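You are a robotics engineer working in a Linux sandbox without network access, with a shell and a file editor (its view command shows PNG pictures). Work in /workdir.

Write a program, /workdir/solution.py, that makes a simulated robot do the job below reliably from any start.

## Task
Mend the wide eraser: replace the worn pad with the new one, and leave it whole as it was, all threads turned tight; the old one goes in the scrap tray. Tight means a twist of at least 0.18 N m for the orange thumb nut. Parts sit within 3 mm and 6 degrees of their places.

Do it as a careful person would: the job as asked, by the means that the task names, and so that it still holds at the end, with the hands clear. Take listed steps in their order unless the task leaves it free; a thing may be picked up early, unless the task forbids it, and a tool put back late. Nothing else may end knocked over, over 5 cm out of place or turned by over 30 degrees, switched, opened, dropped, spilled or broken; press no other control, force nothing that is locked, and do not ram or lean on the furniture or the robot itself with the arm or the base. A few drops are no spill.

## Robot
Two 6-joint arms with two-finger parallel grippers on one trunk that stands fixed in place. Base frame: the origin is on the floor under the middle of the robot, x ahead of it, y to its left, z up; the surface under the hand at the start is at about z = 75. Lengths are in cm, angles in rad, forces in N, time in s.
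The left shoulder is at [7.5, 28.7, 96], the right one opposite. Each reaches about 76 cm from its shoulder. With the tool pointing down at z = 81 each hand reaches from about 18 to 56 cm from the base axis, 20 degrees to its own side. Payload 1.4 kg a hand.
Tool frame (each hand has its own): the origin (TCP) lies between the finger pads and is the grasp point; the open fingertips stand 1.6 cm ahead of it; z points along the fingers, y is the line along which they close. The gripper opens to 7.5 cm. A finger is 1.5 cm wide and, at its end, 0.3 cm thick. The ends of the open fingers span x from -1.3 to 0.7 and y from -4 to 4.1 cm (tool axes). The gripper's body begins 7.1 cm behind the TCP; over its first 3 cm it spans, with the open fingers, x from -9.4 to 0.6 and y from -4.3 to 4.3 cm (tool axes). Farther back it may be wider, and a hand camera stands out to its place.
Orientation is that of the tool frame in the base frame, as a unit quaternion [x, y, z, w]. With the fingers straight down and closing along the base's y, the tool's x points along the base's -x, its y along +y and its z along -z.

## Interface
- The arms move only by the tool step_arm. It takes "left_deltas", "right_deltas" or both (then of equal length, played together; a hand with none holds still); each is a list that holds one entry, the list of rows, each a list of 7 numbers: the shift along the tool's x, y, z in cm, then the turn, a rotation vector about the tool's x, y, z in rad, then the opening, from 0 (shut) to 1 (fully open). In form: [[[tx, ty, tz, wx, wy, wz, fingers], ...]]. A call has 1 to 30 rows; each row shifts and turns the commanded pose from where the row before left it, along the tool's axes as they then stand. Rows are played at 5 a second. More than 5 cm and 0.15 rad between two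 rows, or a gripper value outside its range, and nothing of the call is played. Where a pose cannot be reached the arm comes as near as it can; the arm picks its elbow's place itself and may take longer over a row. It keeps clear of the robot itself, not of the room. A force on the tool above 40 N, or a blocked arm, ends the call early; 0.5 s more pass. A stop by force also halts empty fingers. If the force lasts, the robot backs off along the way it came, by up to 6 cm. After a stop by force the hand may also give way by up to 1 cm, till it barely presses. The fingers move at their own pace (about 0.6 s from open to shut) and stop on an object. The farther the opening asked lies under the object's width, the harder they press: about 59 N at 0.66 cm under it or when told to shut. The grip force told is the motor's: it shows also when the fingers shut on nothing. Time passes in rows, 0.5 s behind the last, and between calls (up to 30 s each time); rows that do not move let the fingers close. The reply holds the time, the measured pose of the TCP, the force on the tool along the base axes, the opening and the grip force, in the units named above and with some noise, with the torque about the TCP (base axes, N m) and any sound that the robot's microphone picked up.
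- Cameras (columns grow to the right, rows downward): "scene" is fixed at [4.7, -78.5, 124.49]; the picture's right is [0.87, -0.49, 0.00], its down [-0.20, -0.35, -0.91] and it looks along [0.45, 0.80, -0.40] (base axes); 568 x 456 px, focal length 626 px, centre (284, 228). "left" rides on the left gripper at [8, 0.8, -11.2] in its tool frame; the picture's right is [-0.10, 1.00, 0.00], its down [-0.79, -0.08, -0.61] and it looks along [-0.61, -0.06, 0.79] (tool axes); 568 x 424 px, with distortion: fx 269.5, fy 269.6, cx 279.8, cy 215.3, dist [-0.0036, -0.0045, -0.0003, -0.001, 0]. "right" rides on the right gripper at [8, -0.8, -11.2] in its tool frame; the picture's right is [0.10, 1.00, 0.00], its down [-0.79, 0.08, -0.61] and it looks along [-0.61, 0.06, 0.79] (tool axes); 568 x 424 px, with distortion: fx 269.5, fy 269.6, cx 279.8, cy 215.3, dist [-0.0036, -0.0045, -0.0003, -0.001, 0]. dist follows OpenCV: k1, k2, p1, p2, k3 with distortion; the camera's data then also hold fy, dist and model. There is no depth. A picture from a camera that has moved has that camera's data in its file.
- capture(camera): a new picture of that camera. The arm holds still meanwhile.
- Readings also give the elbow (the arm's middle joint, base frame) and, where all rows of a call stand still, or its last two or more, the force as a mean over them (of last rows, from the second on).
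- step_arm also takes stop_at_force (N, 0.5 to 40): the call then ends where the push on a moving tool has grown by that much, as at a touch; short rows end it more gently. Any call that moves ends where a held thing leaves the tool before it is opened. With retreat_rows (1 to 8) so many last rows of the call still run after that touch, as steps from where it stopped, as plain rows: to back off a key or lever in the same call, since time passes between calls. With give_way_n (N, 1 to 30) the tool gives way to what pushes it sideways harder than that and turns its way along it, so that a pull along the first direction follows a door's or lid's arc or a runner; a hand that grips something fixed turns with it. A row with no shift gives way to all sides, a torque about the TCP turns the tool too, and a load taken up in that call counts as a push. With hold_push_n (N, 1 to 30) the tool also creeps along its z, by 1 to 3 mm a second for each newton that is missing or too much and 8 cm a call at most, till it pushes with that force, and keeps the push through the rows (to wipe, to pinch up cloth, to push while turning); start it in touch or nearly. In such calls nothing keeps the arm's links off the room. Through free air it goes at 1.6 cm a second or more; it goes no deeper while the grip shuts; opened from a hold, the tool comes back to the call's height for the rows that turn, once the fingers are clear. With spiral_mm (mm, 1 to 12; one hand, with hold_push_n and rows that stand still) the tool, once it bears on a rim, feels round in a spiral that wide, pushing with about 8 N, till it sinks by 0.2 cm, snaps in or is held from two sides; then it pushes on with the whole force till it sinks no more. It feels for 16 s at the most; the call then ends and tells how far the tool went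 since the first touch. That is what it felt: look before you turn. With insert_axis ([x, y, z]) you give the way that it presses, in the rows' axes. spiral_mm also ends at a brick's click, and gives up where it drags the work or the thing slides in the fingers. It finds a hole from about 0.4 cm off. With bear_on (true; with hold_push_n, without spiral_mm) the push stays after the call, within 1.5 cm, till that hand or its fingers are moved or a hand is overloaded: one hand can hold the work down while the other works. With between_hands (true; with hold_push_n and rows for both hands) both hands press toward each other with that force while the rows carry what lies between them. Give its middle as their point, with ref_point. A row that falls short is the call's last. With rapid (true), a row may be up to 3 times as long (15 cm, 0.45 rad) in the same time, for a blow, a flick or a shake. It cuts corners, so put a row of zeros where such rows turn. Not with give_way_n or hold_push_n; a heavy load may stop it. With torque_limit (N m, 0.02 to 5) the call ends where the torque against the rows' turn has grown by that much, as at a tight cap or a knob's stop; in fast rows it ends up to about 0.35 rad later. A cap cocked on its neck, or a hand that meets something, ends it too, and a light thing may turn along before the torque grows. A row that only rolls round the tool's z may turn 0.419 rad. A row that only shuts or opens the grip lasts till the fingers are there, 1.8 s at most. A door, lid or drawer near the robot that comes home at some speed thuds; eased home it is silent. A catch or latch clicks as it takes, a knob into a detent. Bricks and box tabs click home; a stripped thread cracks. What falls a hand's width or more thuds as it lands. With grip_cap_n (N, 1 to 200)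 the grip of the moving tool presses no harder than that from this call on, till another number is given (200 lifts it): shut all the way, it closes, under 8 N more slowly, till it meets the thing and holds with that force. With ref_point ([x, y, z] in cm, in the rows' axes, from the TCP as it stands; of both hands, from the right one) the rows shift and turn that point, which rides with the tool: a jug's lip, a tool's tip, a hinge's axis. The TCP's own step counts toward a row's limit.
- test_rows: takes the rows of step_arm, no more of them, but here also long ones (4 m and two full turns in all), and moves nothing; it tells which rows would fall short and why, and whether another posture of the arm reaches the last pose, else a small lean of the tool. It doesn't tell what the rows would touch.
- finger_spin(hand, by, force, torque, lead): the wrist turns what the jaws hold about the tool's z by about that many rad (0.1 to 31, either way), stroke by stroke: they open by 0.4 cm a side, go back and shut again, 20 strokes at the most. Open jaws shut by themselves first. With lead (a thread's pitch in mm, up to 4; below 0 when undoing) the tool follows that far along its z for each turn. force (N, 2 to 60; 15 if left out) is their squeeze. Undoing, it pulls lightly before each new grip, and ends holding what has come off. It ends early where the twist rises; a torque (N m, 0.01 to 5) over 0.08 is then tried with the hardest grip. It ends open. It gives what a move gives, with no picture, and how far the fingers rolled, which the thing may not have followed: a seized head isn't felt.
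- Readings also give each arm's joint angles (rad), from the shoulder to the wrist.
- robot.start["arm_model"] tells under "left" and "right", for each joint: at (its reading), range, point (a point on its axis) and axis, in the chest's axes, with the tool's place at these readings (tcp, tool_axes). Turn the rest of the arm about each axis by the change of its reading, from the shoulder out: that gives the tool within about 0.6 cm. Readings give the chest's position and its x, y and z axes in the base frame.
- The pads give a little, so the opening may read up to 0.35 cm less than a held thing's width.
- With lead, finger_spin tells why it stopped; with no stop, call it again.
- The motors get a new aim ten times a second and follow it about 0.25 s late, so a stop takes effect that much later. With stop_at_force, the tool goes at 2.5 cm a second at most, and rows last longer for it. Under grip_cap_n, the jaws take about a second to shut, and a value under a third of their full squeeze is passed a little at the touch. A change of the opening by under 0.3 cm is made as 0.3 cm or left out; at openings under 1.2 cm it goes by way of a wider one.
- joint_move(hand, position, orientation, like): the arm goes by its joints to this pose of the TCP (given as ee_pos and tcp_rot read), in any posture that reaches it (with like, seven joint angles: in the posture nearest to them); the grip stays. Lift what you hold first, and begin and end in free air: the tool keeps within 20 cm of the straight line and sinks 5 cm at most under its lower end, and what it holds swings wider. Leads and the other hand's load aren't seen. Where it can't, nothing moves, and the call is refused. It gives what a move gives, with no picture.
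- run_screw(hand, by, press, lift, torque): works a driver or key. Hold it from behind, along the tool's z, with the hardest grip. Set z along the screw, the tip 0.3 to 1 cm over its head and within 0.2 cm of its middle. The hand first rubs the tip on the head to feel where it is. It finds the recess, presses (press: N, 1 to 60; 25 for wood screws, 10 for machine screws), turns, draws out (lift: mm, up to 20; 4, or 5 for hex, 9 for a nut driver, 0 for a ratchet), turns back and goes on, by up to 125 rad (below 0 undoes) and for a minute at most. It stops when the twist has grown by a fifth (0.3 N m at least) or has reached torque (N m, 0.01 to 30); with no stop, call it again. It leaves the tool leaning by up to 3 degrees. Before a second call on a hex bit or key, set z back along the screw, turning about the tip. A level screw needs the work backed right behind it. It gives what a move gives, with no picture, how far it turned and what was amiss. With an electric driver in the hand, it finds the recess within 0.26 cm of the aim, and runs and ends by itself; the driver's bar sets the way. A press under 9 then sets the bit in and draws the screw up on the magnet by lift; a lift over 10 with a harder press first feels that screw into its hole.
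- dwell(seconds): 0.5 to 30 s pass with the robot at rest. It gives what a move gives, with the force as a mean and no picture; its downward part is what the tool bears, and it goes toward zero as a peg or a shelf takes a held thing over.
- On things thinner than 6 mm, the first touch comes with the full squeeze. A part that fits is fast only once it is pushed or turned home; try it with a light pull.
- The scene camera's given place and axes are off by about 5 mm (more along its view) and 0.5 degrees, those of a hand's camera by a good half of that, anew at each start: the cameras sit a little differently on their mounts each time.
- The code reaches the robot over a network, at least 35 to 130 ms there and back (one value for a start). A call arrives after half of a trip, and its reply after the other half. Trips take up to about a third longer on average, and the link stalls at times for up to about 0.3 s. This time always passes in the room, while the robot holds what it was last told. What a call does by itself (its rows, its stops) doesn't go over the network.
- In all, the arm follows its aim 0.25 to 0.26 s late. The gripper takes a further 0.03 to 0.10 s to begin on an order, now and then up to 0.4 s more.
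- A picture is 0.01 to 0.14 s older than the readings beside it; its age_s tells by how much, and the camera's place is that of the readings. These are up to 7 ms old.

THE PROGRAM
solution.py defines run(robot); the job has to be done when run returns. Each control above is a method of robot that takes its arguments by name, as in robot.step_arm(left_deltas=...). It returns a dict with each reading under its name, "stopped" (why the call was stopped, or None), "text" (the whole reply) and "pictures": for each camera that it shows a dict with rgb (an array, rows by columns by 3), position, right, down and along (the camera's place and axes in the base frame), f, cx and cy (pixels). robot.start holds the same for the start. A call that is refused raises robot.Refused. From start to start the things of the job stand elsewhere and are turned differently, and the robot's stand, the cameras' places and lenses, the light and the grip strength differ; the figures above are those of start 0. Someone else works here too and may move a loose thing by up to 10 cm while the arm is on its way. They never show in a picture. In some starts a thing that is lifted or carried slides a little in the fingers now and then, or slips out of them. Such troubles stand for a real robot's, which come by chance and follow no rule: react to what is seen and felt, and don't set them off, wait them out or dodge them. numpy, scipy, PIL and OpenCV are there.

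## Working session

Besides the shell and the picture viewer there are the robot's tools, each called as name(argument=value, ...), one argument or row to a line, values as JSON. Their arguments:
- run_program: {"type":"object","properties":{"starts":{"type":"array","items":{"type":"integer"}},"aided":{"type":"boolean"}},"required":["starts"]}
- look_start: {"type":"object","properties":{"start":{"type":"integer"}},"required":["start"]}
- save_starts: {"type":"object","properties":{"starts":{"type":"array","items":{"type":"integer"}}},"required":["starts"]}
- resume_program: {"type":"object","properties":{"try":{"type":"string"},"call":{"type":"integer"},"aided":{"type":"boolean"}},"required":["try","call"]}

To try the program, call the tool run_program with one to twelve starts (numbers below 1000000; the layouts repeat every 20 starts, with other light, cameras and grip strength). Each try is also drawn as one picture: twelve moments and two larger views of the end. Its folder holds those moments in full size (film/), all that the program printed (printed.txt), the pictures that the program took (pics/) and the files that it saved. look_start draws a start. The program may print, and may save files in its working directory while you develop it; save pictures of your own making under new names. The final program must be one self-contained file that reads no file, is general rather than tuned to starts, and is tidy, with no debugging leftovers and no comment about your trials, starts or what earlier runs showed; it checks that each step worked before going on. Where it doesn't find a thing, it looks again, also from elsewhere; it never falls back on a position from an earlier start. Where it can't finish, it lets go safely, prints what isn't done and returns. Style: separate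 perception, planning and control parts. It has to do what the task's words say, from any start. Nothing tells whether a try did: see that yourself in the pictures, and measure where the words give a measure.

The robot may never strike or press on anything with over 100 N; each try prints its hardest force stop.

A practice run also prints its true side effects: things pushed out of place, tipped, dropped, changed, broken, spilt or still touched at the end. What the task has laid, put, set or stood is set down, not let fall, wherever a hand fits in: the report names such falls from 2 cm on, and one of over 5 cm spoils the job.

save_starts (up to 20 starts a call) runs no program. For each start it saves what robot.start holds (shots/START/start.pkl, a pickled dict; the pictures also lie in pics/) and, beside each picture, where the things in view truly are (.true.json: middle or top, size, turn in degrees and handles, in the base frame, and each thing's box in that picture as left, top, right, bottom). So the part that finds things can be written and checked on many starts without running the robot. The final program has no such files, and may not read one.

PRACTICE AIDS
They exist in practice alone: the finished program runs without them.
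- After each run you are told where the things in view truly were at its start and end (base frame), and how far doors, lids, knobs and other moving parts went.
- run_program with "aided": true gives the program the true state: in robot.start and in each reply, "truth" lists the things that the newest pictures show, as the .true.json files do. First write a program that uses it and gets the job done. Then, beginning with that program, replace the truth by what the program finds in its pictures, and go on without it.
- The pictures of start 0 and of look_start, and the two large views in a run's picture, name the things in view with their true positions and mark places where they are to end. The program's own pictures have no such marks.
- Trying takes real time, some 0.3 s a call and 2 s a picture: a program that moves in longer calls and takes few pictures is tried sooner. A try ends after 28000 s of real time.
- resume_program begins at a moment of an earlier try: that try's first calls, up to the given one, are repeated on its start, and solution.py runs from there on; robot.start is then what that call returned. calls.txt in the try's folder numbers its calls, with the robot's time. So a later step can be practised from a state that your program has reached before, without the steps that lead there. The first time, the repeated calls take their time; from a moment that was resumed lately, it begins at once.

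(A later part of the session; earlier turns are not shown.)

```bash
cd /workdir/src && wc -l *.py && cat f_world.py
```

```text
  106 a_geometry.py
  158 b_solids.py
  105 b_tparts.py
  243 c_fit.py
   92 d_search.py
  133 e_kinematics.py
  288 f_world.py
  315 g_plan.py
  124 h_control.py
  197 i_skills.py
  152 j_nuts.py
  155 k_job.py
 2068 total


# ======================================================================================
# Perception: what is known of the room
# ======================================================================================


class Link:
    """The way to the robot; it keeps the newest readings."""

    def __init__(self, robot):
        self.robot, self.reply = robot, robot.start

    def call(self, control, **arguments):
        self.reply = getattr(self.robot, control)(**arguments)
        return self.reply

    def ask(self, control, **arguments):
        return getattr(self.robot, control)(**arguments)["text"]

    def picture(self, camera):
        return self.robot.capture(camera=camera)["pictures"][camera]

    def read(self, side, name):
        return self.reply[f"{side}_{name}"]

    def reading(self, side):
        return pose(self.read(side, "ee_pos"), Rotation.from_quat(self.read(side, "tcp_rot")).as_matrix())


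@dataclass(eq=False)
class Thing:
    """A thing with its pose on what holds it: the eraser, the board, a hand, or None if unknown."""
    kind: Kind
    seat: np.ndarray = None
    holder: str = None
    placed: np.ndarray = None
    doubt: np.ndarray = None

    def put(self, holder, placed, doubt=None):
        self.holder, self.placed, self.doubt = holder, placed, doubt

    def seated(self):
        self.put("eraser", self.seat)
        return self


@dataclass
class Match:
    """A fit together with what the estimate had expected of it."""
    fit: Fit
    guess: np.ndarray
    slopes: np.ndarray
    doubt: np.ndarray


ON_BOARD = doubt_of(0.5, 0.03, 0.004, 0.06)
JUST_FOUND = doubt_of(1.0, 0.03, 0.004, 0.25)
IN_JAWS = np.diag(np.square([0.15, 0.03, 0.13, 0.005, 0.015, 0.005]))
SLID_IN_JAWS = np.diag(np.square([0.15, 0.03, 0.1, 0.005, 0.08, 0.005]))
PINCH = shift(z=1.1)


class World:
    """Follows the hands, the eraser and its parts through the pictures."""

    def __init__(self, link):
        self.link, self.estimate = link, Estimate()
        self.nuts = [Thing(NUT, shift(x, 0, NUT_SEAT)).seated() for x in STUDS]
        self.washers = [Thing(WASHER, shift(x, 0, WASHER_SEAT)).seated() for x in STUDS]
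        self.outer_pads = [Thing(NEW_PAD, shift(x, 0, PAD_SEAT)).seated() for x in POCKETS[::2]]
        self.frame = Thing(FRAME, shift(z=FRAME_SEAT)).seated()
        self.worn_pad, self.new_pad = Thing(WORN_PAD, shift(z=PAD_SEAT)).seated(), Thing(NEW_PAD, shift(z=PAD_SEAT))
        self.tray = Thing(TRAY)
        self.things = [*self.nuts, *self.washers, *self.outer_pads, self.frame, self.worn_pad, self.new_pad, self.tray]
        self.board, self.ground = None, np.zeros(GRID.shape[:2])
        self.eraser_known = self.eraser_in_view = False
        self.tints, self.mounts = {}, {}
        self.view = self.eye = None
        for side in SIDES:
            self.estimate.tie_to_reading(side, link.reading(side))
            self.mounts[side] = self.find_mount(side)

    def find_mount(self, side):
        """Where a camera truly sits on its hand, from how it sees the fingers."""
        view = self.develop(side, self.link.reply["pictures"][side])
        told = inv(self.link.reading(side)) @ view.camera
        outline = finger_outline(self.link.read(side, "opening"))
        fit = fit_outline(view, lambda _: outline, inv(told), carried(doubt_of(0.3, 0.3, 0.004, 0.004), inv(told)), 20)
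        return inv(fit.placed) if fit.score > 0.5 else told

    def develop(self, camera, picture):
        self.view, self.eye = View(picture, self.tints.get(camera)), camera
        self.tints.setdefault(camera, self.view.board_tint)
        return self.view

    def tool(self, side, state=None):
        return self.estimate.true_tool(side, self.link.reading(side), state)

    def camera(self, state=None):
        """The true pose of the camera that took the newest picture."""
        return self.tool(self.eye, state) @ self.mounts[self.eye] if self.eye in SIDES else self.view.camera

    @property
    def eraser(self):
        return self.estimate.eraser()

    def held_by(self, side):
        return next((thing for thing in self.things if thing.holder == side), None)

    def pose_of(self, thing):
        if thing.holder in SIDES:
            return self.tool(thing.holder) @ thing.placed
        return self.eraser @ thing.placed if thing.holder == "eraser" else thing.placed

    def lose(self, thing):
        """It is no longer known where a thing is, only where it last was."""
        thing.put(None, self.pose_of(thing))

    def eraser_solids(self, without=()):
        parts = [thing for thing in self.things if thing.holder == "eraser" and thing not in without]
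        return BODY.solids() + [solid for part in parts for solid in part.kind.solids(*part.placed[[0, 2], 3].round(1))]

    def bodies(self, without=(), hands=True):
        """All that is known to be there, as (solids, pose) pairs."""
        bodies = [(thing.kind.solids(), self.pose_of(thing)) for thing in self.things
                  if thing not in without and (thing.holder == "board" or hands and thing.holder in SIDES)]
        if self.eraser_known and BODY not in without:
            bodies.append((self.eraser_solids(without), self.eraser))
        if hands:
            bodies += [(gripper_solids(round(self.link.read(side, "opening"), 1)), self.tool(side)) for side in SIDES]
        return bodies

    def hiding(self, *without):
        """What may hide a thing in the newest picture, in its camera's frame."""
        back = inv(self.camera())
        return [(solids, back @ placed) for solids, placed in self.bodies(without)]

    def match(self, solids, place, doubt, others, **options):
        """Fit solids that should lie at place(state), give or take doubt."""
        guess, slopes = self.estimate.linearise(lambda state: inv(self.camera(state)) @ place(state))
        doubt = doubt + slopes @ self.estimate.doubt @ slopes.T
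        if self.eye not in SIDES:
            doubt = doubt + doubt_of(0.8, 0.6, 0.01, 0.01)
        return Match(best_fit(self.view, solids, guess, doubt, others, **options), guess, slopes, doubt)

    def take_in(self, match):
        self.estimate.absorb(match.slopes, match.doubt, to_twist(inv(match.guess) @ match.fit.placed), match.fit.doubt)

    def look(self, camera):
        """Take a picture and learn from it where the hand, what it holds and the eraser are."""
        self.study(camera, self.link.picture(camera))

    def study(self, camera, picture):
        self.develop(camera, picture)
        if camera in SIDES:
            self.estimate.age(camera, self.link.reading(camera))
            self.follow_held()
        self.eraser_in_view = self.follow_eraser() if self.eraser_known else self.find_eraser()
        for thing in self.things:
            if camera in SIDES and thing.holder == "board" and self.shows_bare_board_for(thing):
                self.lose(thing)

    def shows_bare_board_for(self, thing):
        spots = np.mgrid[-1:1:7j, -1:1:7j, 0:1].reshape(3, -1).T * (np.array(thing.kind.size) / 2 + 0.3)
        pixels = self.view.project(apply(inv(self.camera()) @ thing.placed, spots))
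        return self.view.holds(pixels).all() and is_shade(self.view.shades[tuple(pixels.astype(int).T[::-1])], "board").mean() > 0.95

    def follow_eraser(self):
        """Tells whether the eraser shows; if it is not quite where it was, it is sought more widely."""
        self.estimate.loosen_eraser(0.02, 0.001)
        solids, others = self.eraser_solids(), self.hiding(BODY)
        match = self.match(solids, self.estimate.eraser, 1e-8 * np.eye(6), others, tries=4)
        if match.fit.support < 30:
            return False
        if match.fit.score < 0.56 and match.fit.support > 90:
            before = copy.deepcopy(self.estimate)
            self.estimate.loosen_eraser(0.7, 0.06)
            wider = self.match(solids, self.estimate.eraser, 1e-8 * np.eye(6), others, tries=12)
            if wider.fit.score > max(match.fit.score + 0.08, 0.5) and wider.fit.support > 70:
                match = wider
            else:
                self.estimate.restore(before)
        if match.fit.score < 0.42:
            return self.find_eraser()
        self.take_in(match)
        return True

    def glimpse_yaw(self, side):
        """How the eraser is turned, as a hand sees it that is bent by a load; nothing is learnt from it."""
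        before = copy.deepcopy(self.estimate)
        self.develop(side, self.link.picture(side))
        self.estimate.loosen_eraser(0.4, 0.05)
        self.follow_eraser()
        yaw = self.estimate.state[Estimate.ERASER][2]
        self.estimate.restore(before)
        return yaw

    def find_eraser(self):
        solids, others, before = self.eraser_solids(), self.hiding(BODY), copy.deepcopy(self.estimate)
        found = []
        for place in likely_places(self.view, self.camera(), BODY, others, 2):
            for along in (0.0, -2.0, 2.0):
                half_turns = np.round((yaw_of(before.eraser()) - yaw_of(place)) / np.pi)
                self.estimate.set_eraser(place @ flat(along, 0, 0, np.pi * half_turns), 1.5, 0.1)
                match = self.match(solids, self.estimate.eraser, 1e-8 * np.eye(6), others, tries=4)
                if match.fit.score > 0.6 and match.fit.support > 120:
                    self.take_in(match)
                    found.append((match.fit.merit, copy.deepcopy(self.estimate)))
                self.estimate.restore(before)
        if found:
            self.estimate.restore(max(found, key=lambda entry: entry[0])[1])
            self.estimate.loosen_eraser(0.3, 0.01)
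            self.eraser_known = True
        return bool(found)

    def grasped(self, thing, side, grip):
        """The jaws have centred and squared a thing, which was to be gripped with the tool at grip."""
        off = to_twist(inv(self.tool(side) @ PINCH) @ self.pose_of(thing) @ grip @ PINCH) * [1, 0, 1, 0, 1, 0]
        grasp = PINCH @ from_twist(off) @ inv(grip @ PINCH)
        thing.put(side, grasp, carried(IN_JAWS, inv(PINCH) @ grasp))

    def follow_held(self):
        """Refine how a thing lies in the fingers; only a clearly better fit tells that it has slid."""
        thing, mount = self.held_by(self.eye), self.mounts[self.eye]
        if thing is None:
            return
        down = np.append(self.tool(self.eye)[2, :3] * [1, 0, 1], np.zeros(3))
        firm, slid = (thing.doubt + carried(doubt, inv(PINCH) @ thing.placed)
                      for doubt in (IN_JAWS / 50, SLID_IN_JAWS + 0.5 ** 2 * np.outer(down, down)))
        guess, others = inv(mount) @ thing.placed, self.hiding(thing)
        fit = best_fit(self.view, thing.kind.solids(), guess, firm, others, tries=0)
        wider = best_fit(self.view, thing.kind.solids(), guess, slid, others, 0.7, 12) if fit.score < 0.7 else fit
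        if wider.score > max(fit.score + 0.13, 0.55) and wider.merit > fit.merit:
            fit = wider
        if fit.score > 0.42:
            thing.placed, thing.doubt = mount @ fit.placed, fit.doubt

    def follow(self, thing):
        """Find a loose thing in the newest picture: where it was, or else anywhere on the board."""
        others = self.hiding(thing)
        if thing.holder == "board" and self.settle_on(thing, [thing.placed], thing.doubt, others, 0.55):
            return True
        places = [place for place in likely_places(self.view, self.camera(), thing.kind, others)
                  if self.board is None or self.over_edge(place_of(place)) < 1]
        turns = (0.0,) if thing.kind.round or thing.kind is FRAME else (0.0, np.pi / 2)
        return self.settle_on(thing, [place @ turn(Z * by) for place in places for by in turns], JUST_FOUND, others, 0.6)

    def settle_on(self, thing, places, doubt, others, least):
        """Take the best fit of a thing near one of places, if it is good enough."""
        matches = [self.match(thing.kind.solids(), lambda _, place=place: place, doubt, others, tries=4) for place in places]
        matches = [match for match in matches if match.fit.score > least and match.fit.support > 14 + thing.kind.size[0] * 4]
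        if not matches:
            return False
        match = max(matches, key=lambda match: match.fit.merit)
        if thing.kind is not TRAY:
            self.take_in(match)
        seen = self.camera() @ match.fit.placed
        yaw = yaw_of(seen)
        if thing.holder == "board":
            yaw = yaw_of(thing.placed) + (0 if thing.kind.round else wrap(yaw - yaw_of(thing.placed), np.pi))
        thing.put("board", flat(*seen[:2, 3], self.floor_under(thing, seen), yaw), ON_BOARD)
        return True

    def floor_under(self, thing, placed):
        inside = thing is not self.tray and self.tray.holder and (np.abs((inv(self.tray.placed) @ placed)[:2, 3]) < (7, 6)).all()
        return BOARD_Z + TRAY_FLOOR if inside else BOARD_Z

    def in_tray(self, thing):
        return thing.holder == "board" and self.floor_under(thing, thing.placed) > BOARD_Z

    def offset_from_seat(self, thing):
        """How a part that should be on the eraser lies against its place, or None if it does not show there."""
        doubt = doubt_of(0.03, 0.25, 0.01, 0.04) if thing.kind.round else doubt_of(0.1, 0.2, 0.05, 0.04)
        fit = self.match(thing.kind.solids(), lambda state: self.estimate.eraser(state) @ thing.placed, doubt,
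                         self.hiding(thing), enough=0.75).fit
        if fit.score < 0.5 or fit.support < 12:
            return None
        return inv(self.eraser @ thing.placed) @ self.camera() @ fit.placed

    def map_board(self):
        shades = seen_from_above(self.view, self.camera(), 0.0, self.hiding())
        self.ground += 1.0 * is_shade(shades, "board") - is_shade(shades, "wood") - 0.3 * is_shade(shades, "grey")
        self.board = board_place(np.clip(self.ground, -1, 1))

    def over_edge(self, points):
        """How far points lie outside the board."""
        return (np.abs(apply(inv(self.board), points)[..., :2]) - np.array(BOARD_SIZE) / 2).max(axis=-1)
```

```bash
cd /workdir/src && cat h_control.py i_skills.py
```

```text
# ======================================================================================
# Control: one arm
# ======================================================================================


class Setback(Exception):
    """A step did not work out; it may be tried anew."""


class Arm:
    """Moves one hand to poses that it is truly to have.

    A slight shake of the joints frees them from their friction, so that they end where they are sent."""

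    SHAKE = np.array([0.6, 1.0, -0.8, 0.8, 0.8, 0.8]) / 1000
    SETTLING = (9, -9, 7, -5, 0)

    def __init__(self, planner, side):
        self.planner, self.world, self.link, self.side = planner, planner.world, planner.world.link, side
        self.aim, self.jaws = self.link.reading(side), FULL_OPENING
        self.fell_short = False

    @property
    def tool(self):
        return self.world.tool(self.side)

    @property
    def opening(self):
        return self.link.read(self.side, "opening")

    def joints(self, tool):
        return self.planner.joints(self.side, tool)

    def miss(self, tool):
        return norm(place_of(self.tool @ PINCH) - place_of(tool @ PINCH))

    def rows(self, steps, stretch):
        """Rows for steps, which are joint angles (None to stay) with an opening, and the pose they end at."""
        rows, last = [], self.aim
        for joints, jaws in steps:
            end = last if joints is None else tool_at(self.side, joints)
            twist = to_twist(inv(last) @ end)
            count = int(max(norm(twist[:3]) / 4.9, norm(twist[3:]) / 0.145) / stretch) + 1
            poses = [between(last, end, k / count) for k in range(count + 1)]
            rows += [[*to_twist(inv(a) @ b).round(6).tolist(), jaws / FULL_OPENING] for a, b in zip(poses, poses[1:])]
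            last = end
        return rows, last

    def reaches(self, angles):
        """For each of some sets of joint angles, whether the robot finds nothing of itself in the way."""
        lead = np.linspace(joints_for(self.side, self.aim)[0], angles[0], 5)[1:-1]
        rows, _ = self.rows([(joints, self.jaws) for joints in [*lead, *angles]], 100)
        short = re.search(r"fall short: row ([\d, ]+)", self.link.ask("test_rows", **{f"{self.side}_deltas": [rows]}))
        numbers = re.findall(r"\d+", short[1]) if short else []
        return np.array([str(len(lead) + k + 1) not in numbers for k in range(len(angles))])

    def can_take(self, tool):
        return self.reaches([self.joints(raised(tool, height)) for height in (2.0, -0.7)]).all()

    def play(self, steps, **options):
        rows, self.aim = self.rows(steps, 3 if options.get("rapid") else 1)
        self.fell_short = False
        for first in range(0, len(rows), 30):
            reply = self.link.call("step_arm", **{f"{self.side}_deltas": [rows[first:first + 30]]}, **options)
            self.fell_short = "out of reach" in reply["text"]
            if reply["stopped"] or self.fell_short:
                self.aim = self.link.reading(self.side)
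                break
        self.jaws = steps[-1][1]
        self.check_hold()
        if reply["stopped"]:
            raise Setback(f"the {self.side} hand was stopped: {reply['stopped']}")

    def check_hold(self):
        thing = self.world.held_by(self.side)
        if thing and (self.opening < 0.6 * thing.kind.across or "left the tool" in (self.link.reply["stopped"] or "")):
            self.world.lose(thing)
            raise Setback(f"the {thing.kind.name} slipped out of the fingers")

    def follow(self, path, shakes, jaws=None):
        """Go along poses with a shake for each; shakes that are left over are done at the last pose."""
        angles = [self.joints(tool) for tool in path]
        angles += angles[-1:] * (len(shakes) - len(path))
        openings = [self.jaws if jaws is None or k < len(path) // 2 else jaws for k in range(len(angles))]
        self.play([(joints + shake * self.SHAKE, opening) for joints, shake, opening in zip(angles, shakes, openings)])

    def recentre(self):
        """In free air, what is left between command and reading is mostly an error of the command."""
        reading = self.link.reading(self.side)
        self.aim = between(self.aim, reading, 0.6 if norm(place_of(self.aim) - place_of(reading)) < 0.25 else 0.85)

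    def travel(self, end, jaws=None):
        """Go through free air, over all that stands in the way."""
        for _ in range(2):
            path = self.planner.route(self.side, end, max(self.opening, jaws or 0)) or [end]
            self.follow(path, [0] * len(path) + list(self.SETTLING), jaws)
            self.recentre()
            if not self.fell_short or self.miss(end) < 1.0:
                return
        raise Setback(f"the {self.side} hand cannot reach where it should")

    def settle(self, end, step=0.8):
        """Go straight to a pose nearby, in free air."""
        path = self.planner.glide(self.side, self.tool, end, step)[1:]
        self.follow(path, [5 * (-1) ** k for k in range(len(path) - 1, 0, -1)] + list(self.SETTLING))
        self.recentre()

    def creep(self, end, step=0.4):
        """Go straight and slowly toward a pose that may lie a little beyond what the hand meets."""
        path = self.planner.glide(self.side, self.tool, end, step)[1:]
        self.follow(path, [6 * (-1) ** k for k in range(len(path), 0, -1)] + [5, -3, 0])

    def rise(self, height):
        path = self.planner.glide(self.side, self.tool, raised(self.tool, height), 1.2)[1:]
        self.follow(path, [0] * len(path))

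    def set_jaws(self, opening, squeeze=200.0):
        self.play([(None, opening)], grip_cap_n=squeeze)

    def rest(self):
        if self.miss(self.planner.rest_pose(self.side)) > 5:
            self.travel(self.planner.rest_pose(self.side), FULL_OPENING)


# ======================================================================================
# Control: looking for things, taking them up and putting them down
# ======================================================================================

HOVER = 4.5
PECKS = np.array([(0, 0), (1, 0), (-1, 0), (0, 1), (0, -1), (2, 0), (-2, 0), (1.3, 1.3), (-1.3, -1.3), (1.3, -1.3), (-1.3, 1.3)])


class Handler:
    """Handles the things with both hands, and looks before and after each step."""

    def __init__(self, world):
        self.world, self.planner = world, Planner(world)
        self.arms = {side: Arm(self.planner, side) for side in SIDES}

    def use(self, side):
        """One arm, once the other is out of its way."""
        for other in self.arms.values():
            if other.side != side:
                other.rest()
        return self.arms[side]

    def viewings(self, point, distance, count):
        """Take pictures of a point from up to count different sides, and pause after each."""
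        used, laden = [], [side for side in SIDES if self.world.held_by(side)]
        for side, tool in self.planner.viewpoints(point, distance, laden or SIDES):
            if len(used) < count and all(abs(wrap(heading_of(tool) - heading)) > 0.7 for heading in used):
                arm = self.use(side)
                if arm.can_take(tool):
                    used.append(heading_of(tool))
                    arm.travel(tool, None if laden else FULL_OPENING)
                    self.world.look(side)
                    yield

    def shows(self, thing):
        """Whether the newest picture shows a thing, or with BODY the eraser; what it shows is taken in."""
        if thing is BODY or thing.holder == "eraser":
            return self.world.eraser_in_view
        return self.world.follow(thing)

    def find(self, thing):
        """Look for a thing where it last was, and then all over the board."""
        last = self.world.eraser if thing is BODY else thing.placed
        spots = [] if last is None else [(np.array([*last[:2, 3], BOARD_Z]), 24.0, 2)]
        spots += [(apply(self.world.board, (along, 0, 0))[0], 32.0, 2) for along in (-12, 12, -28, 28, 0)]
        for spot in spots:
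            if any(self.shows(thing) for _ in self.viewings(*spot)):
                return
        raise Setback(f"the {(thing if thing is BODY else thing.kind).name} is nowhere to be seen")

    def sight(self, arm, thing):
        """Look at a thing that should be in view."""
        self.world.look(arm.side)
        if self.shows(thing):
            return
        if thing is BODY or thing.holder == "eraser":
            self.world.eraser_known = False
            raise Setback("the eraser is not where it was")
        self.world.lose(thing)
        raise Setback(f"the {thing.kind.name} is not where it was")

    def hover(self, arm, thing, tool_for, jaws=None):
        """Bring the hand to a pose that is tied to a thing, and look whether that is still where it was."""
        planned = tool_for()
        arm.travel(planned, jaws)
        self.sight(arm, thing)
        change = to_twist(inv(planned) @ tool_for())
        if norm(change[:3]) > 2.5 or norm(change[3:]) > 0.2:
            raise Setback("a thing lies elsewhere than was planned for")

    def align(self, arm, thing, tool_for, within, tries):
        for _ in range(tries):
            if arm.miss(tool_for()) < within:
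                return
            arm.settle(tool_for())
            self.sight(arm, thing)

    def choose(self, thing, goals):
        """The easiest way to bring a thing to one of goals that the robot can take, or None."""
        for move in self.planner.moves(thing, goals)[:12]:
            arm = self.use(move.side)
            if arm.can_take(self.world.pose_of(thing) @ move.grip) and arm.can_take(move.goal @ move.grip):
                return move
        return None

    def pick(self, thing, move):
        arm, kind = self.use(move.side), thing.kind

        def grip(height=0.0):
            return raised(self.world.pose_of(thing) @ move.grip, height)

        self.hover(arm, thing, lambda: grip(HOVER), opening_for(kind))
        self.align(arm, thing, lambda: grip(HOVER), 0.6, 2)
        self.align(arm, thing, grip, 0.11, 3)
        lift = 1.5 if thing.holder == "board" else max(self.entry(thing) - thing.placed[2, 3], 1.0) + 1.2
        arm.set_jaws(0.0, kind.squeeze)
        if not -0.45 < arm.opening - kind.width_in(move.grip) < 0.25:
            arm.set_jaws(opening_for(kind))
            raise Setback(f"the fingers did not get the {kind.name}")
        self.world.grasped(thing, move.side, move.grip)
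        self.world.look(move.side)
        self.world.estimate.loosen_eraser(0.1, 0.008)
        arm.creep(raised(arm.tool, lift))
        self.world.look(move.side)

    def let_go(self, arm, thing, holder, placed, doubt=None):
        thing.put(holder, placed, doubt)
        arm.set_jaws(opening_for(thing.kind))
        arm.rise(HOVER)

    def put(self, thing, move, base=None):
        """Set the held thing down on the board, or in base."""
        arm = self.arms[move.side]
        within_base = move.goal if base is None else inv(base.placed) @ move.goal

        def tool(height):
            return raised((within_base if base is None else base.placed @ within_base) @ inv(thing.placed), height)

        if base is None:
            arm.travel(tool(1.4))
            self.world.look(move.side)
        else:
            self.hover(arm, base, lambda: tool(HOVER))
        arm.creep(tool(-0.4 if base is None else -0.7), 0.5)
        landed = self.world.pose_of(thing)
        self.let_go(arm, thing, "board", flat(*landed[:2, 3], move.goal[2, 3], yaw_of(landed)), ON_BOARD)
        self.world.look(move.side)
        if not self.world.follow(thing):
            self.world.lose(thing)

    def set_down(self, thing):
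        """Be rid of a held thing: at a free place, or else on whatever lies under it."""
        if thing.holder not in SIDES:
            return
        arm, move = self.arms[thing.holder], self.choose(thing, self.planner.parking_goals(thing))
        if move:
            return self.put(thing, move)
        arm.creep(raised(arm.tool, -self.planner.terrain(0.0).headroom(self.world.pose_of(thing), underside(thing.kind))))
        self.let_go(arm, thing, None, self.world.pose_of(thing))

    @staticmethod
    def entry(thing):
        """The height over the eraser's underside at which a part first meets what takes it."""
        return FRAME_SEAT if thing.kind in (NEW_PAD, WORN_PAD) else STUD_TOP

    def insert(self, thing, move):
        """Lower the held part into its seat; where it lands on the rim it is lifted and tried a little aside."""
        arm, world, entry = self.arms[move.side], self.world, self.entry(thing)
        seat = NUT_FREE if thing.kind is NUT else thing.seat[2, 3]
        yaw = yaw_of(inv(world.eraser) @ move.goal)
        yaw = yaw if thing.kind.round else np.pi * round(yaw / np.pi)

        def tool(height, aside=(0, 0)):
            aimed = world.eraser @ flat(thing.seat[0, 3], 0, height, yaw) @ inv(thing.placed)
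            return pose(rot(Z * heading_of(aimed)) @ [*aside, 0]) @ aimed

        def height():
            return (inv(world.eraser) @ world.pose_of(thing))[2, 3]

        self.hover(arm, BODY, lambda: tool(STUD_TOP + 1.2))
        self.align(arm, BODY, lambda: tool(STUD_TOP + 0.6), 0.07, 2)
        for aside in PECKS * (0.11 if entry < STUD_TOP else 0.17):
            self.align(arm, BODY, lambda: tool(entry + 0.55, aside), 0.05, 3)
            for depth in sorted({max(entry - 1.1, seat - 0.45), seat - 0.45}, reverse=True):
                if height() > depth + 0.5:
                    arm.creep(tool(depth, aside), 0.35)
                if height() > depth + 0.68:
                    break
            world.estimate.loosen_eraser(0.1, 0.008)
            self.sight(arm, BODY)
            if height() < seat + 0.22:
                return self.let_go(arm, thing, "eraser", shift(thing.seat[0, 3], 0, seat))
            arm.creep(raised(arm.tool, entry + 0.8 - height()))
            world.estimate.loosen_eraser(0.1, 0.008)
            self.sight(arm, BODY)
        raise Setback(f"the {thing.kind.name} did not go into its seat")

    def sits(self, thing):
        """Whether a part is seen in its place on the eraser; if it lies askew, that is noted."""
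        off = self.world.offset_from_seat(thing)
        if not is_slight(off):
            for _ in self.viewings(place_of(self.world.pose_of(thing)), 19.0, 2):
                again = self.world.offset_from_seat(thing)
                off = off if again is None else again
                if is_slight(off):
                    break
        if off is None:
            self.world.lose(thing)
        elif not is_slight(off):
            thing.placed = thing.placed @ off
        return is_slight(off)


def is_slight(off):
    return off is not None and norm(off[:2, 3]) < 0.3 and abs(off[2, 3]) < 0.27 and tilt_of(off) < 0.1
```

```bash
cd /workdir/src && cat j_nuts.py k_job.py
```

```text
# ======================================================================================
# Control: turning the nuts
# ======================================================================================

TURNS_TO_FREE = (NUT_FREE - NUT_SEAT) / THREAD_PITCH
TWIST_SEATED, TWIST_ENOUGH, TWIST_AIM, TWIST_MOST = 0.09, 0.21, 0.27, 0.36
NUT_JAWS, NUT_PINCH = 4.4, 2.2


class Spanner:
    """Turns one nut with one hand, stroke by stroke.

    Wherever the nut resists, the hand bears down on it so that the eraser does not turn along."""

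    def __init__(self, handler, nut):
        self.handler, self.world, self.nut = handler, handler.world, nut
        self.sweep = self.arm = None
        self.choose_sweep(SIDES)
        for share in (0.85, 0.5, 0.15):
            heading = self.sweep.low + share * (self.sweep.high - self.sweep.low)
            handler.hover(self.arm, nut, lambda: self.tool(heading, HOVER), NUT_JAWS)
        self.choose_sweep([self.arm.side])

    def choose_sweep(self, sides):
        for self.sweep in self.handler.planner.sweeps(self.nut):
            if self.sweep.side in sides:
                self.arm = self.handler.use(self.sweep.side)
                headings = np.linspace(self.sweep.low - 0.1, self.sweep.high + 0.1, 24)
                clear = [self.arm.reaches([self.joints(heading, press) for heading in headings]) for press in (0, 1.15 * PRESS)]
                run = headings[longest_run(clear[0] & clear[1])]
                if len(run) and run[-1] - run[0] > 0.8:
                    self.sweep.low, self.sweep.high = run[0] + 0.1, run[-1] - 0.1
                    return
        raise Setback("no hand can turn the nut")

    def tool(self, heading, height=0.0):
        return pose(place_of(self.world.pose_of(self.nut)) + Z * height) @ grip_on(NUT, heading, self.sweep.tilt)

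    def joints(self, heading, press=0.0):
        return pressing(self.arm.side, self.arm.joints(self.tool(heading)), press)

    def arc(self, start, end, step):
        return np.linspace(start, end, int(np.ceil(abs(end - start) / step)) + 1)[1:]

    def come_down(self, heading):
        self.handler.hover(self.arm, self.nut, lambda: self.tool(heading, 2.5), NUT_JAWS)
        self.handler.align(self.arm, self.nut, lambda: self.tool(heading), 0.11, 3)

    def note_turn(self, by):
        height = np.clip(self.nut.placed[2, 3] + THREAD_PITCH * by / (2 * np.pi), NUT_SEAT, NUT_FREE)
        self.nut.placed = shift(self.nut.seat[0, 3], 0, height)

    def swing_back(self, start, end):
        """Open, roll the hand from one heading to another, and see where the eraser is now."""
        back = [self.joints(heading) for heading in self.arc(start, end, 0.38)] or [self.joints(end)]
        back += [back[-1] + shake * Arm.SHAKE for shake in Arm.SETTLING]
        self.arm.play([(None, NUT_JAWS), *((joints, NUT_JAWS) for joints in back)], rapid=True)
        self.arm.recentre()
        self.world.estimate.loosen_eraser(0.2, 0.02)
        self.handler.sight(self.arm, self.nut)
        self.handler.align(self.arm, self.nut, lambda: self.tool(end), 0.25, 2)

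    def spin(self, by):
        """Turn the loose nut in quick strokes; the hand begins at the sweep's near end."""
        start, far = (self.sweep.low, self.sweep.high) if by > 0 else (self.sweep.high, self.sweep.low)
        count = int(np.ceil(by / (far - start)))
        for _ in range(count):
            end, press = start + by / count, 0.0 if by > 0 else 3.0
            stroke = [self.joints(heading, press) for heading in self.arc(start, end, 0.38)]
            self.arm.play([(joints, NUT_PINCH) for joints in [None, *stroke, self.joints(end)]], rapid=True)
            if self.arm.fell_short or abs(self.arm.opening - NUT.across) > 0.45:
                self.arm.set_jaws(NUT_JAWS)
                raise Setback("a stroke at the nut went amiss")
            self.note_turn(end - start)
            self.swing_back(end, start)

    def bear_down(self, heading, press):
        self.arm.set_jaws(0.0)
        if abs(self.arm.opening - NUT.across) > 0.45:
            self.arm.set_jaws(NUT_JAWS)
            raise Setback("the fingers did not get the nut")
        self.arm.play([(self.joints(heading, share * press), 0.0) for share in (0.3, 0.6, 0.85, 1.0)])

    def turn_pressed(self, start, end, press):
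        """Returns the torque that is then read about the nut's axis."""
        self.arm.play([(self.joints(heading, press), 0.0) for heading in self.arc(start, end, 0.11)])
        side, link = self.arm.side, self.world.link
        if self.arm.fell_short:
            self.arm.aim = tool_at(side, pressing(side, joints_for(side, link.reading(side))[0], press))
            self.ease(press)
            self.arm.set_jaws(NUT_JAWS)
            raise Setback("a stroke at the nut went amiss")
        self.note_turn(end - start)
        lever = place_of(grip_on(NUT, end, self.sweep.tilt)) / 100
        return (link.read(side, "torque") + np.cross(lever, link.read(side, "wrist_force")))[2]

    def ease(self, press):
        """Take twist and weight off the nut; returns the heading at which the hand then stands."""
        joints = joints_for(self.arm.side, self.world.link.reading(self.arm.side))[0]
        self.arm.play([(pressing(self.arm.side, joints, share * press), 0.0) for share in (1.0, 0.6, 0.3, 0.0, -0.1)])
        middle = (self.sweep.low + self.sweep.high) / 2
        return middle + wrap(heading_of(self.arm.tool) - middle)

    def undo(self):
        low, high = self.sweep.low, self.sweep.high
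        self.come_down(low)
        turns_left = (NUT_FREE - self.nut.placed[2, 3]) / THREAD_PITCH
        for _ in range(int(np.ceil(0.8 / (high - low))) if turns_left > TURNS_TO_FREE - 0.2 else 0):
            self.bear_down(low, 0.8 * PRESS)
            self.turn_pressed(low, min(low + 1.0, high), 0.8 * PRESS)
            self.swing_back(self.ease(0.8 * PRESS), low)
        self.spin(2 * np.pi * (turns_left + 0.6))
        self.arm.rise(2.5)

    def do_up(self):
        """Run the nut down and tighten it; returns the twist that it has taken."""
        self.come_down(self.sweep.high)
        turns_left = (self.nut.placed[2, 3] - NUT_SEAT) / THREAD_PITCH
        if turns_left > 1.2:
            self.spin(-2 * np.pi * (turns_left - 1.0))
        drag = None
        for _ in range(int(6 * np.pi / (self.sweep.high - self.sweep.low)) + 1):
            self.bear_down(self.sweep.high, PRESS)
            twist, felt = self.tighten(drag)
            heading = self.ease(PRESS)
            if twist:
                break
            drag = drag or felt
            self.swing_back(heading, self.sweep.high)
        self.arm.set_jaws(NUT_JAWS)
        self.arm.rise(HOVER)
        self.world.estimate.loosen_eraser(0.5, 0.05)
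        return twist

    def tighten(self, drag):
        """One stroke in short steps, till the twist has risen enough or the eraser turns along.

        The joints' friction shows in the torque; drag gives it for each heading, as an earlier
        stroke felt it. Returns the twist, 0 if the nut is not tight yet, and what this stroke felt."""
        headings, torques, twists, twist, yaws = [self.sweep.high], [], [0.0], 0.0, []
        while headings[-1] > self.sweep.low + 0.02:
            headings.append(max(headings[-1] - (0.07 if twists[-1] > TWIST_SEATED else 0.2), self.sweep.low))
            torques.append(self.turn_pressed(*headings[-2:], PRESS))
            twists.append(torques[-1] - (drag(headings[-1]) if drag else np.clip(np.median(torques), 0, 0.1)))
            twist = np.mean(twists[-2:])
            yaws = yaws + [self.world.glimpse_yaw(self.arm.side)] if twist > TWIST_SEATED else []
            if twist > (TWIST_AIM if drag else TWIST_MOST) or yaws and yaws[0] - yaws[-1] > 0.09:
                return max(np.convolve(twists[-len(yaws) - 1:], [0.5, 0.5])), None
        evened = [max(np.median(torques[max(k - 2, 0):k + 3]), 0.0) for k in range(len(torques))]
        return 0.0, lambda heading: np.interp(heading, headings[:0:-1], evened[::-1])


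# ======================================================================================
# The job
# ======================================================================================

ATTEMPTS = 7


class Job:
    """Takes the eraser apart, changes the pad and builds it up again."""

    def __init__(self, robot):
        self.world = World(Link(robot))
        self.handler = Handler(self.world)
        self.planner = self.handler.planner

    def steps(self):
        world = self.world
        nuts, washers = (list(zip(("first", "second"), things)) for things in (world.nuts, world.washers))
        steps = [("find the eraser, the new pad and the tray", self.survey)]
        for end, nut in nuts:
            steps += [(f"undo the {end} nut", self.undo, nut), (f"take off the {end} nut", self.park, nut)]
        steps += [(f"take off the {end} washer", self.park, washer) for end, washer in washers[::-1]]
        steps += [("take off the frame", self.park, world.frame), ("put the worn pad in the scrap tray", self.scrap),
                  ("seat the new pad", self.seat, world.new_pad), ("check the outer pads", self.check_outer_pads),
                  ("put on the frame", self.seat, world.frame)]
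        steps += [(f"put on the {end} washer", self.seat, washer) for end, washer in washers]
        for end, nut in nuts[::-1]:
            steps += [(f"put on the {end} nut", self.seat, nut), (f"tighten the {end} nut", self.tighten, nut)]
        return steps + [("check the mended eraser", self.inspect)]

    def run(self):
        steps = self.steps()
        while steps and self.persist(*steps[0]):
            steps.pop(0)
        self.leave()
        print("Not done: " + "; ".join(step[0] for step in steps) if steps else "The eraser is mended.")

    def persist(self, name, step, *arguments):
        for _ in range(ATTEMPTS):
            try:
                step(*arguments)
                return True
            except (Setback, self.world.link.robot.Refused) as setback:
                print(f"While trying to {name}: {setback}.")
        return False

    def find_lost(self):
        if not self.world.eraser_known:
            self.handler.find(BODY)
        for thing in self.world.things:
            if thing.holder is None:
                self.handler.find(thing)

    def survey(self):
        world = self.world
        for camera in (*SIDES, "scene"):
            world.look(camera)
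            world.map_board()
            for thing in (world.tray, world.new_pad):
                if world.eraser_known and thing.holder is None:
                    world.follow(thing)
        if not world.eraser_known:
            self.handler.find(BODY)
        for thing in (world.new_pad, world.tray):
            thing.doubt = JUST_FOUND
            self.handler.find(thing)
            world.map_board()
        self.planner.reserve_for(world.frame)

    def undo(self, nut):
        self.find_lost()
        Spanner(self.handler, nut).undo()
        self.world.look(self.world.eye)
        off = self.world.offset_from_seat(nut)
        if off is not None and off[2, 3] < -0.25:
            nut.placed = raised(nut.placed, max(off[2, 3], NUT_SEAT - NUT_FREE))
            raise Setback("the nut has not risen")

    def take_up(self, thing, goals_for):
        """Get a thing into a hand that can bring it to one of its goals, by way of the board if need be."""
        for _ in range(4):
            self.find_lost()
            goals = goals_for(thing)
            move = self.handler.choose(thing, goals)
            stopover = None if move else self.handler.choose(thing, self.planner.relay_goals(thing, goals))
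            if not move and not stopover:
                break
            if thing.holder not in SIDES:
                self.handler.pick(thing, move or stopover)
            if not all(other.holder for other in self.world.things):
                continue
            if move:
                return move
            self.handler.put(thing, stopover)
        raise Setback(f"no hand can bring the {thing.kind.name} to its place")

    def park(self, thing):
        self.find_lost()
        if thing.holder != "board":
            self.handler.put(thing, self.take_up(thing, self.planner.parking_goals))

    def scrap(self):
        world, pad = self.world, self.world.worn_pad
        self.find_lost()
        if not world.in_tray(pad):
            self.handler.put(pad, self.take_up(pad, lambda _: self.planner.tray_goals()), world.tray)
        if not world.in_tray(pad):
            raise Setback("the worn pad is not seen in the tray")

    def seat(self, thing):
        self.handler.insert(thing, self.take_up(thing, self.planner.seat_goals))
        self.world.look(self.world.eye)
        if not self.handler.sits(thing):
            raise Setback(f"the {thing.kind.name} does not sit right")

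    def check_outer_pads(self):
        for pad in self.world.outer_pads:
            if pad.holder != "eraser" or not self.handler.sits(pad):
                self.seat(pad)

    def tighten(self, nut):
        self.find_lost()
        twist = Spanner(self.handler, nut).do_up()
        self.world.look(self.world.eye)
        off = self.world.offset_from_seat(nut)
        if off is not None and off[2, 3] > 0.25:
            nut.placed = raised(nut.placed, min(off[2, 3], NUT_FREE - NUT_SEAT))
            raise Setback("the nut has not gone down")
        if twist < TWIST_ENOUGH:
            raise Setback(f"the nut has taken only {twist:.2f} N m")
        nut.seated()

    def inspect(self):
        world = self.world
        unseen = [*world.nuts, world.frame, world.new_pad, *world.outer_pads]
        for part in (world.new_pad, *world.nuts):
            for _ in self.handler.viewings(place_of(world.pose_of(part)), 19.0, 2):
                unseen = [thing for thing in unseen if not is_slight(world.offset_from_seat(thing))]
                if not unseen:
                    return
        raise Setback(f"the {unseen[0].kind.name} is not seen in its place")

    def leave(self):
        """Set down what a hand still holds, and take both hands away."""
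        for side, arm in self.handler.arms.items():
            thing = self.world.held_by(side)
            if thing:
                self.persist(f"set down the {thing.kind.name}", self.handler.set_down, thing)
            self.persist(f"take the {side} hand away", arm.rest)


def run(robot):
    Job(robot).run()
```

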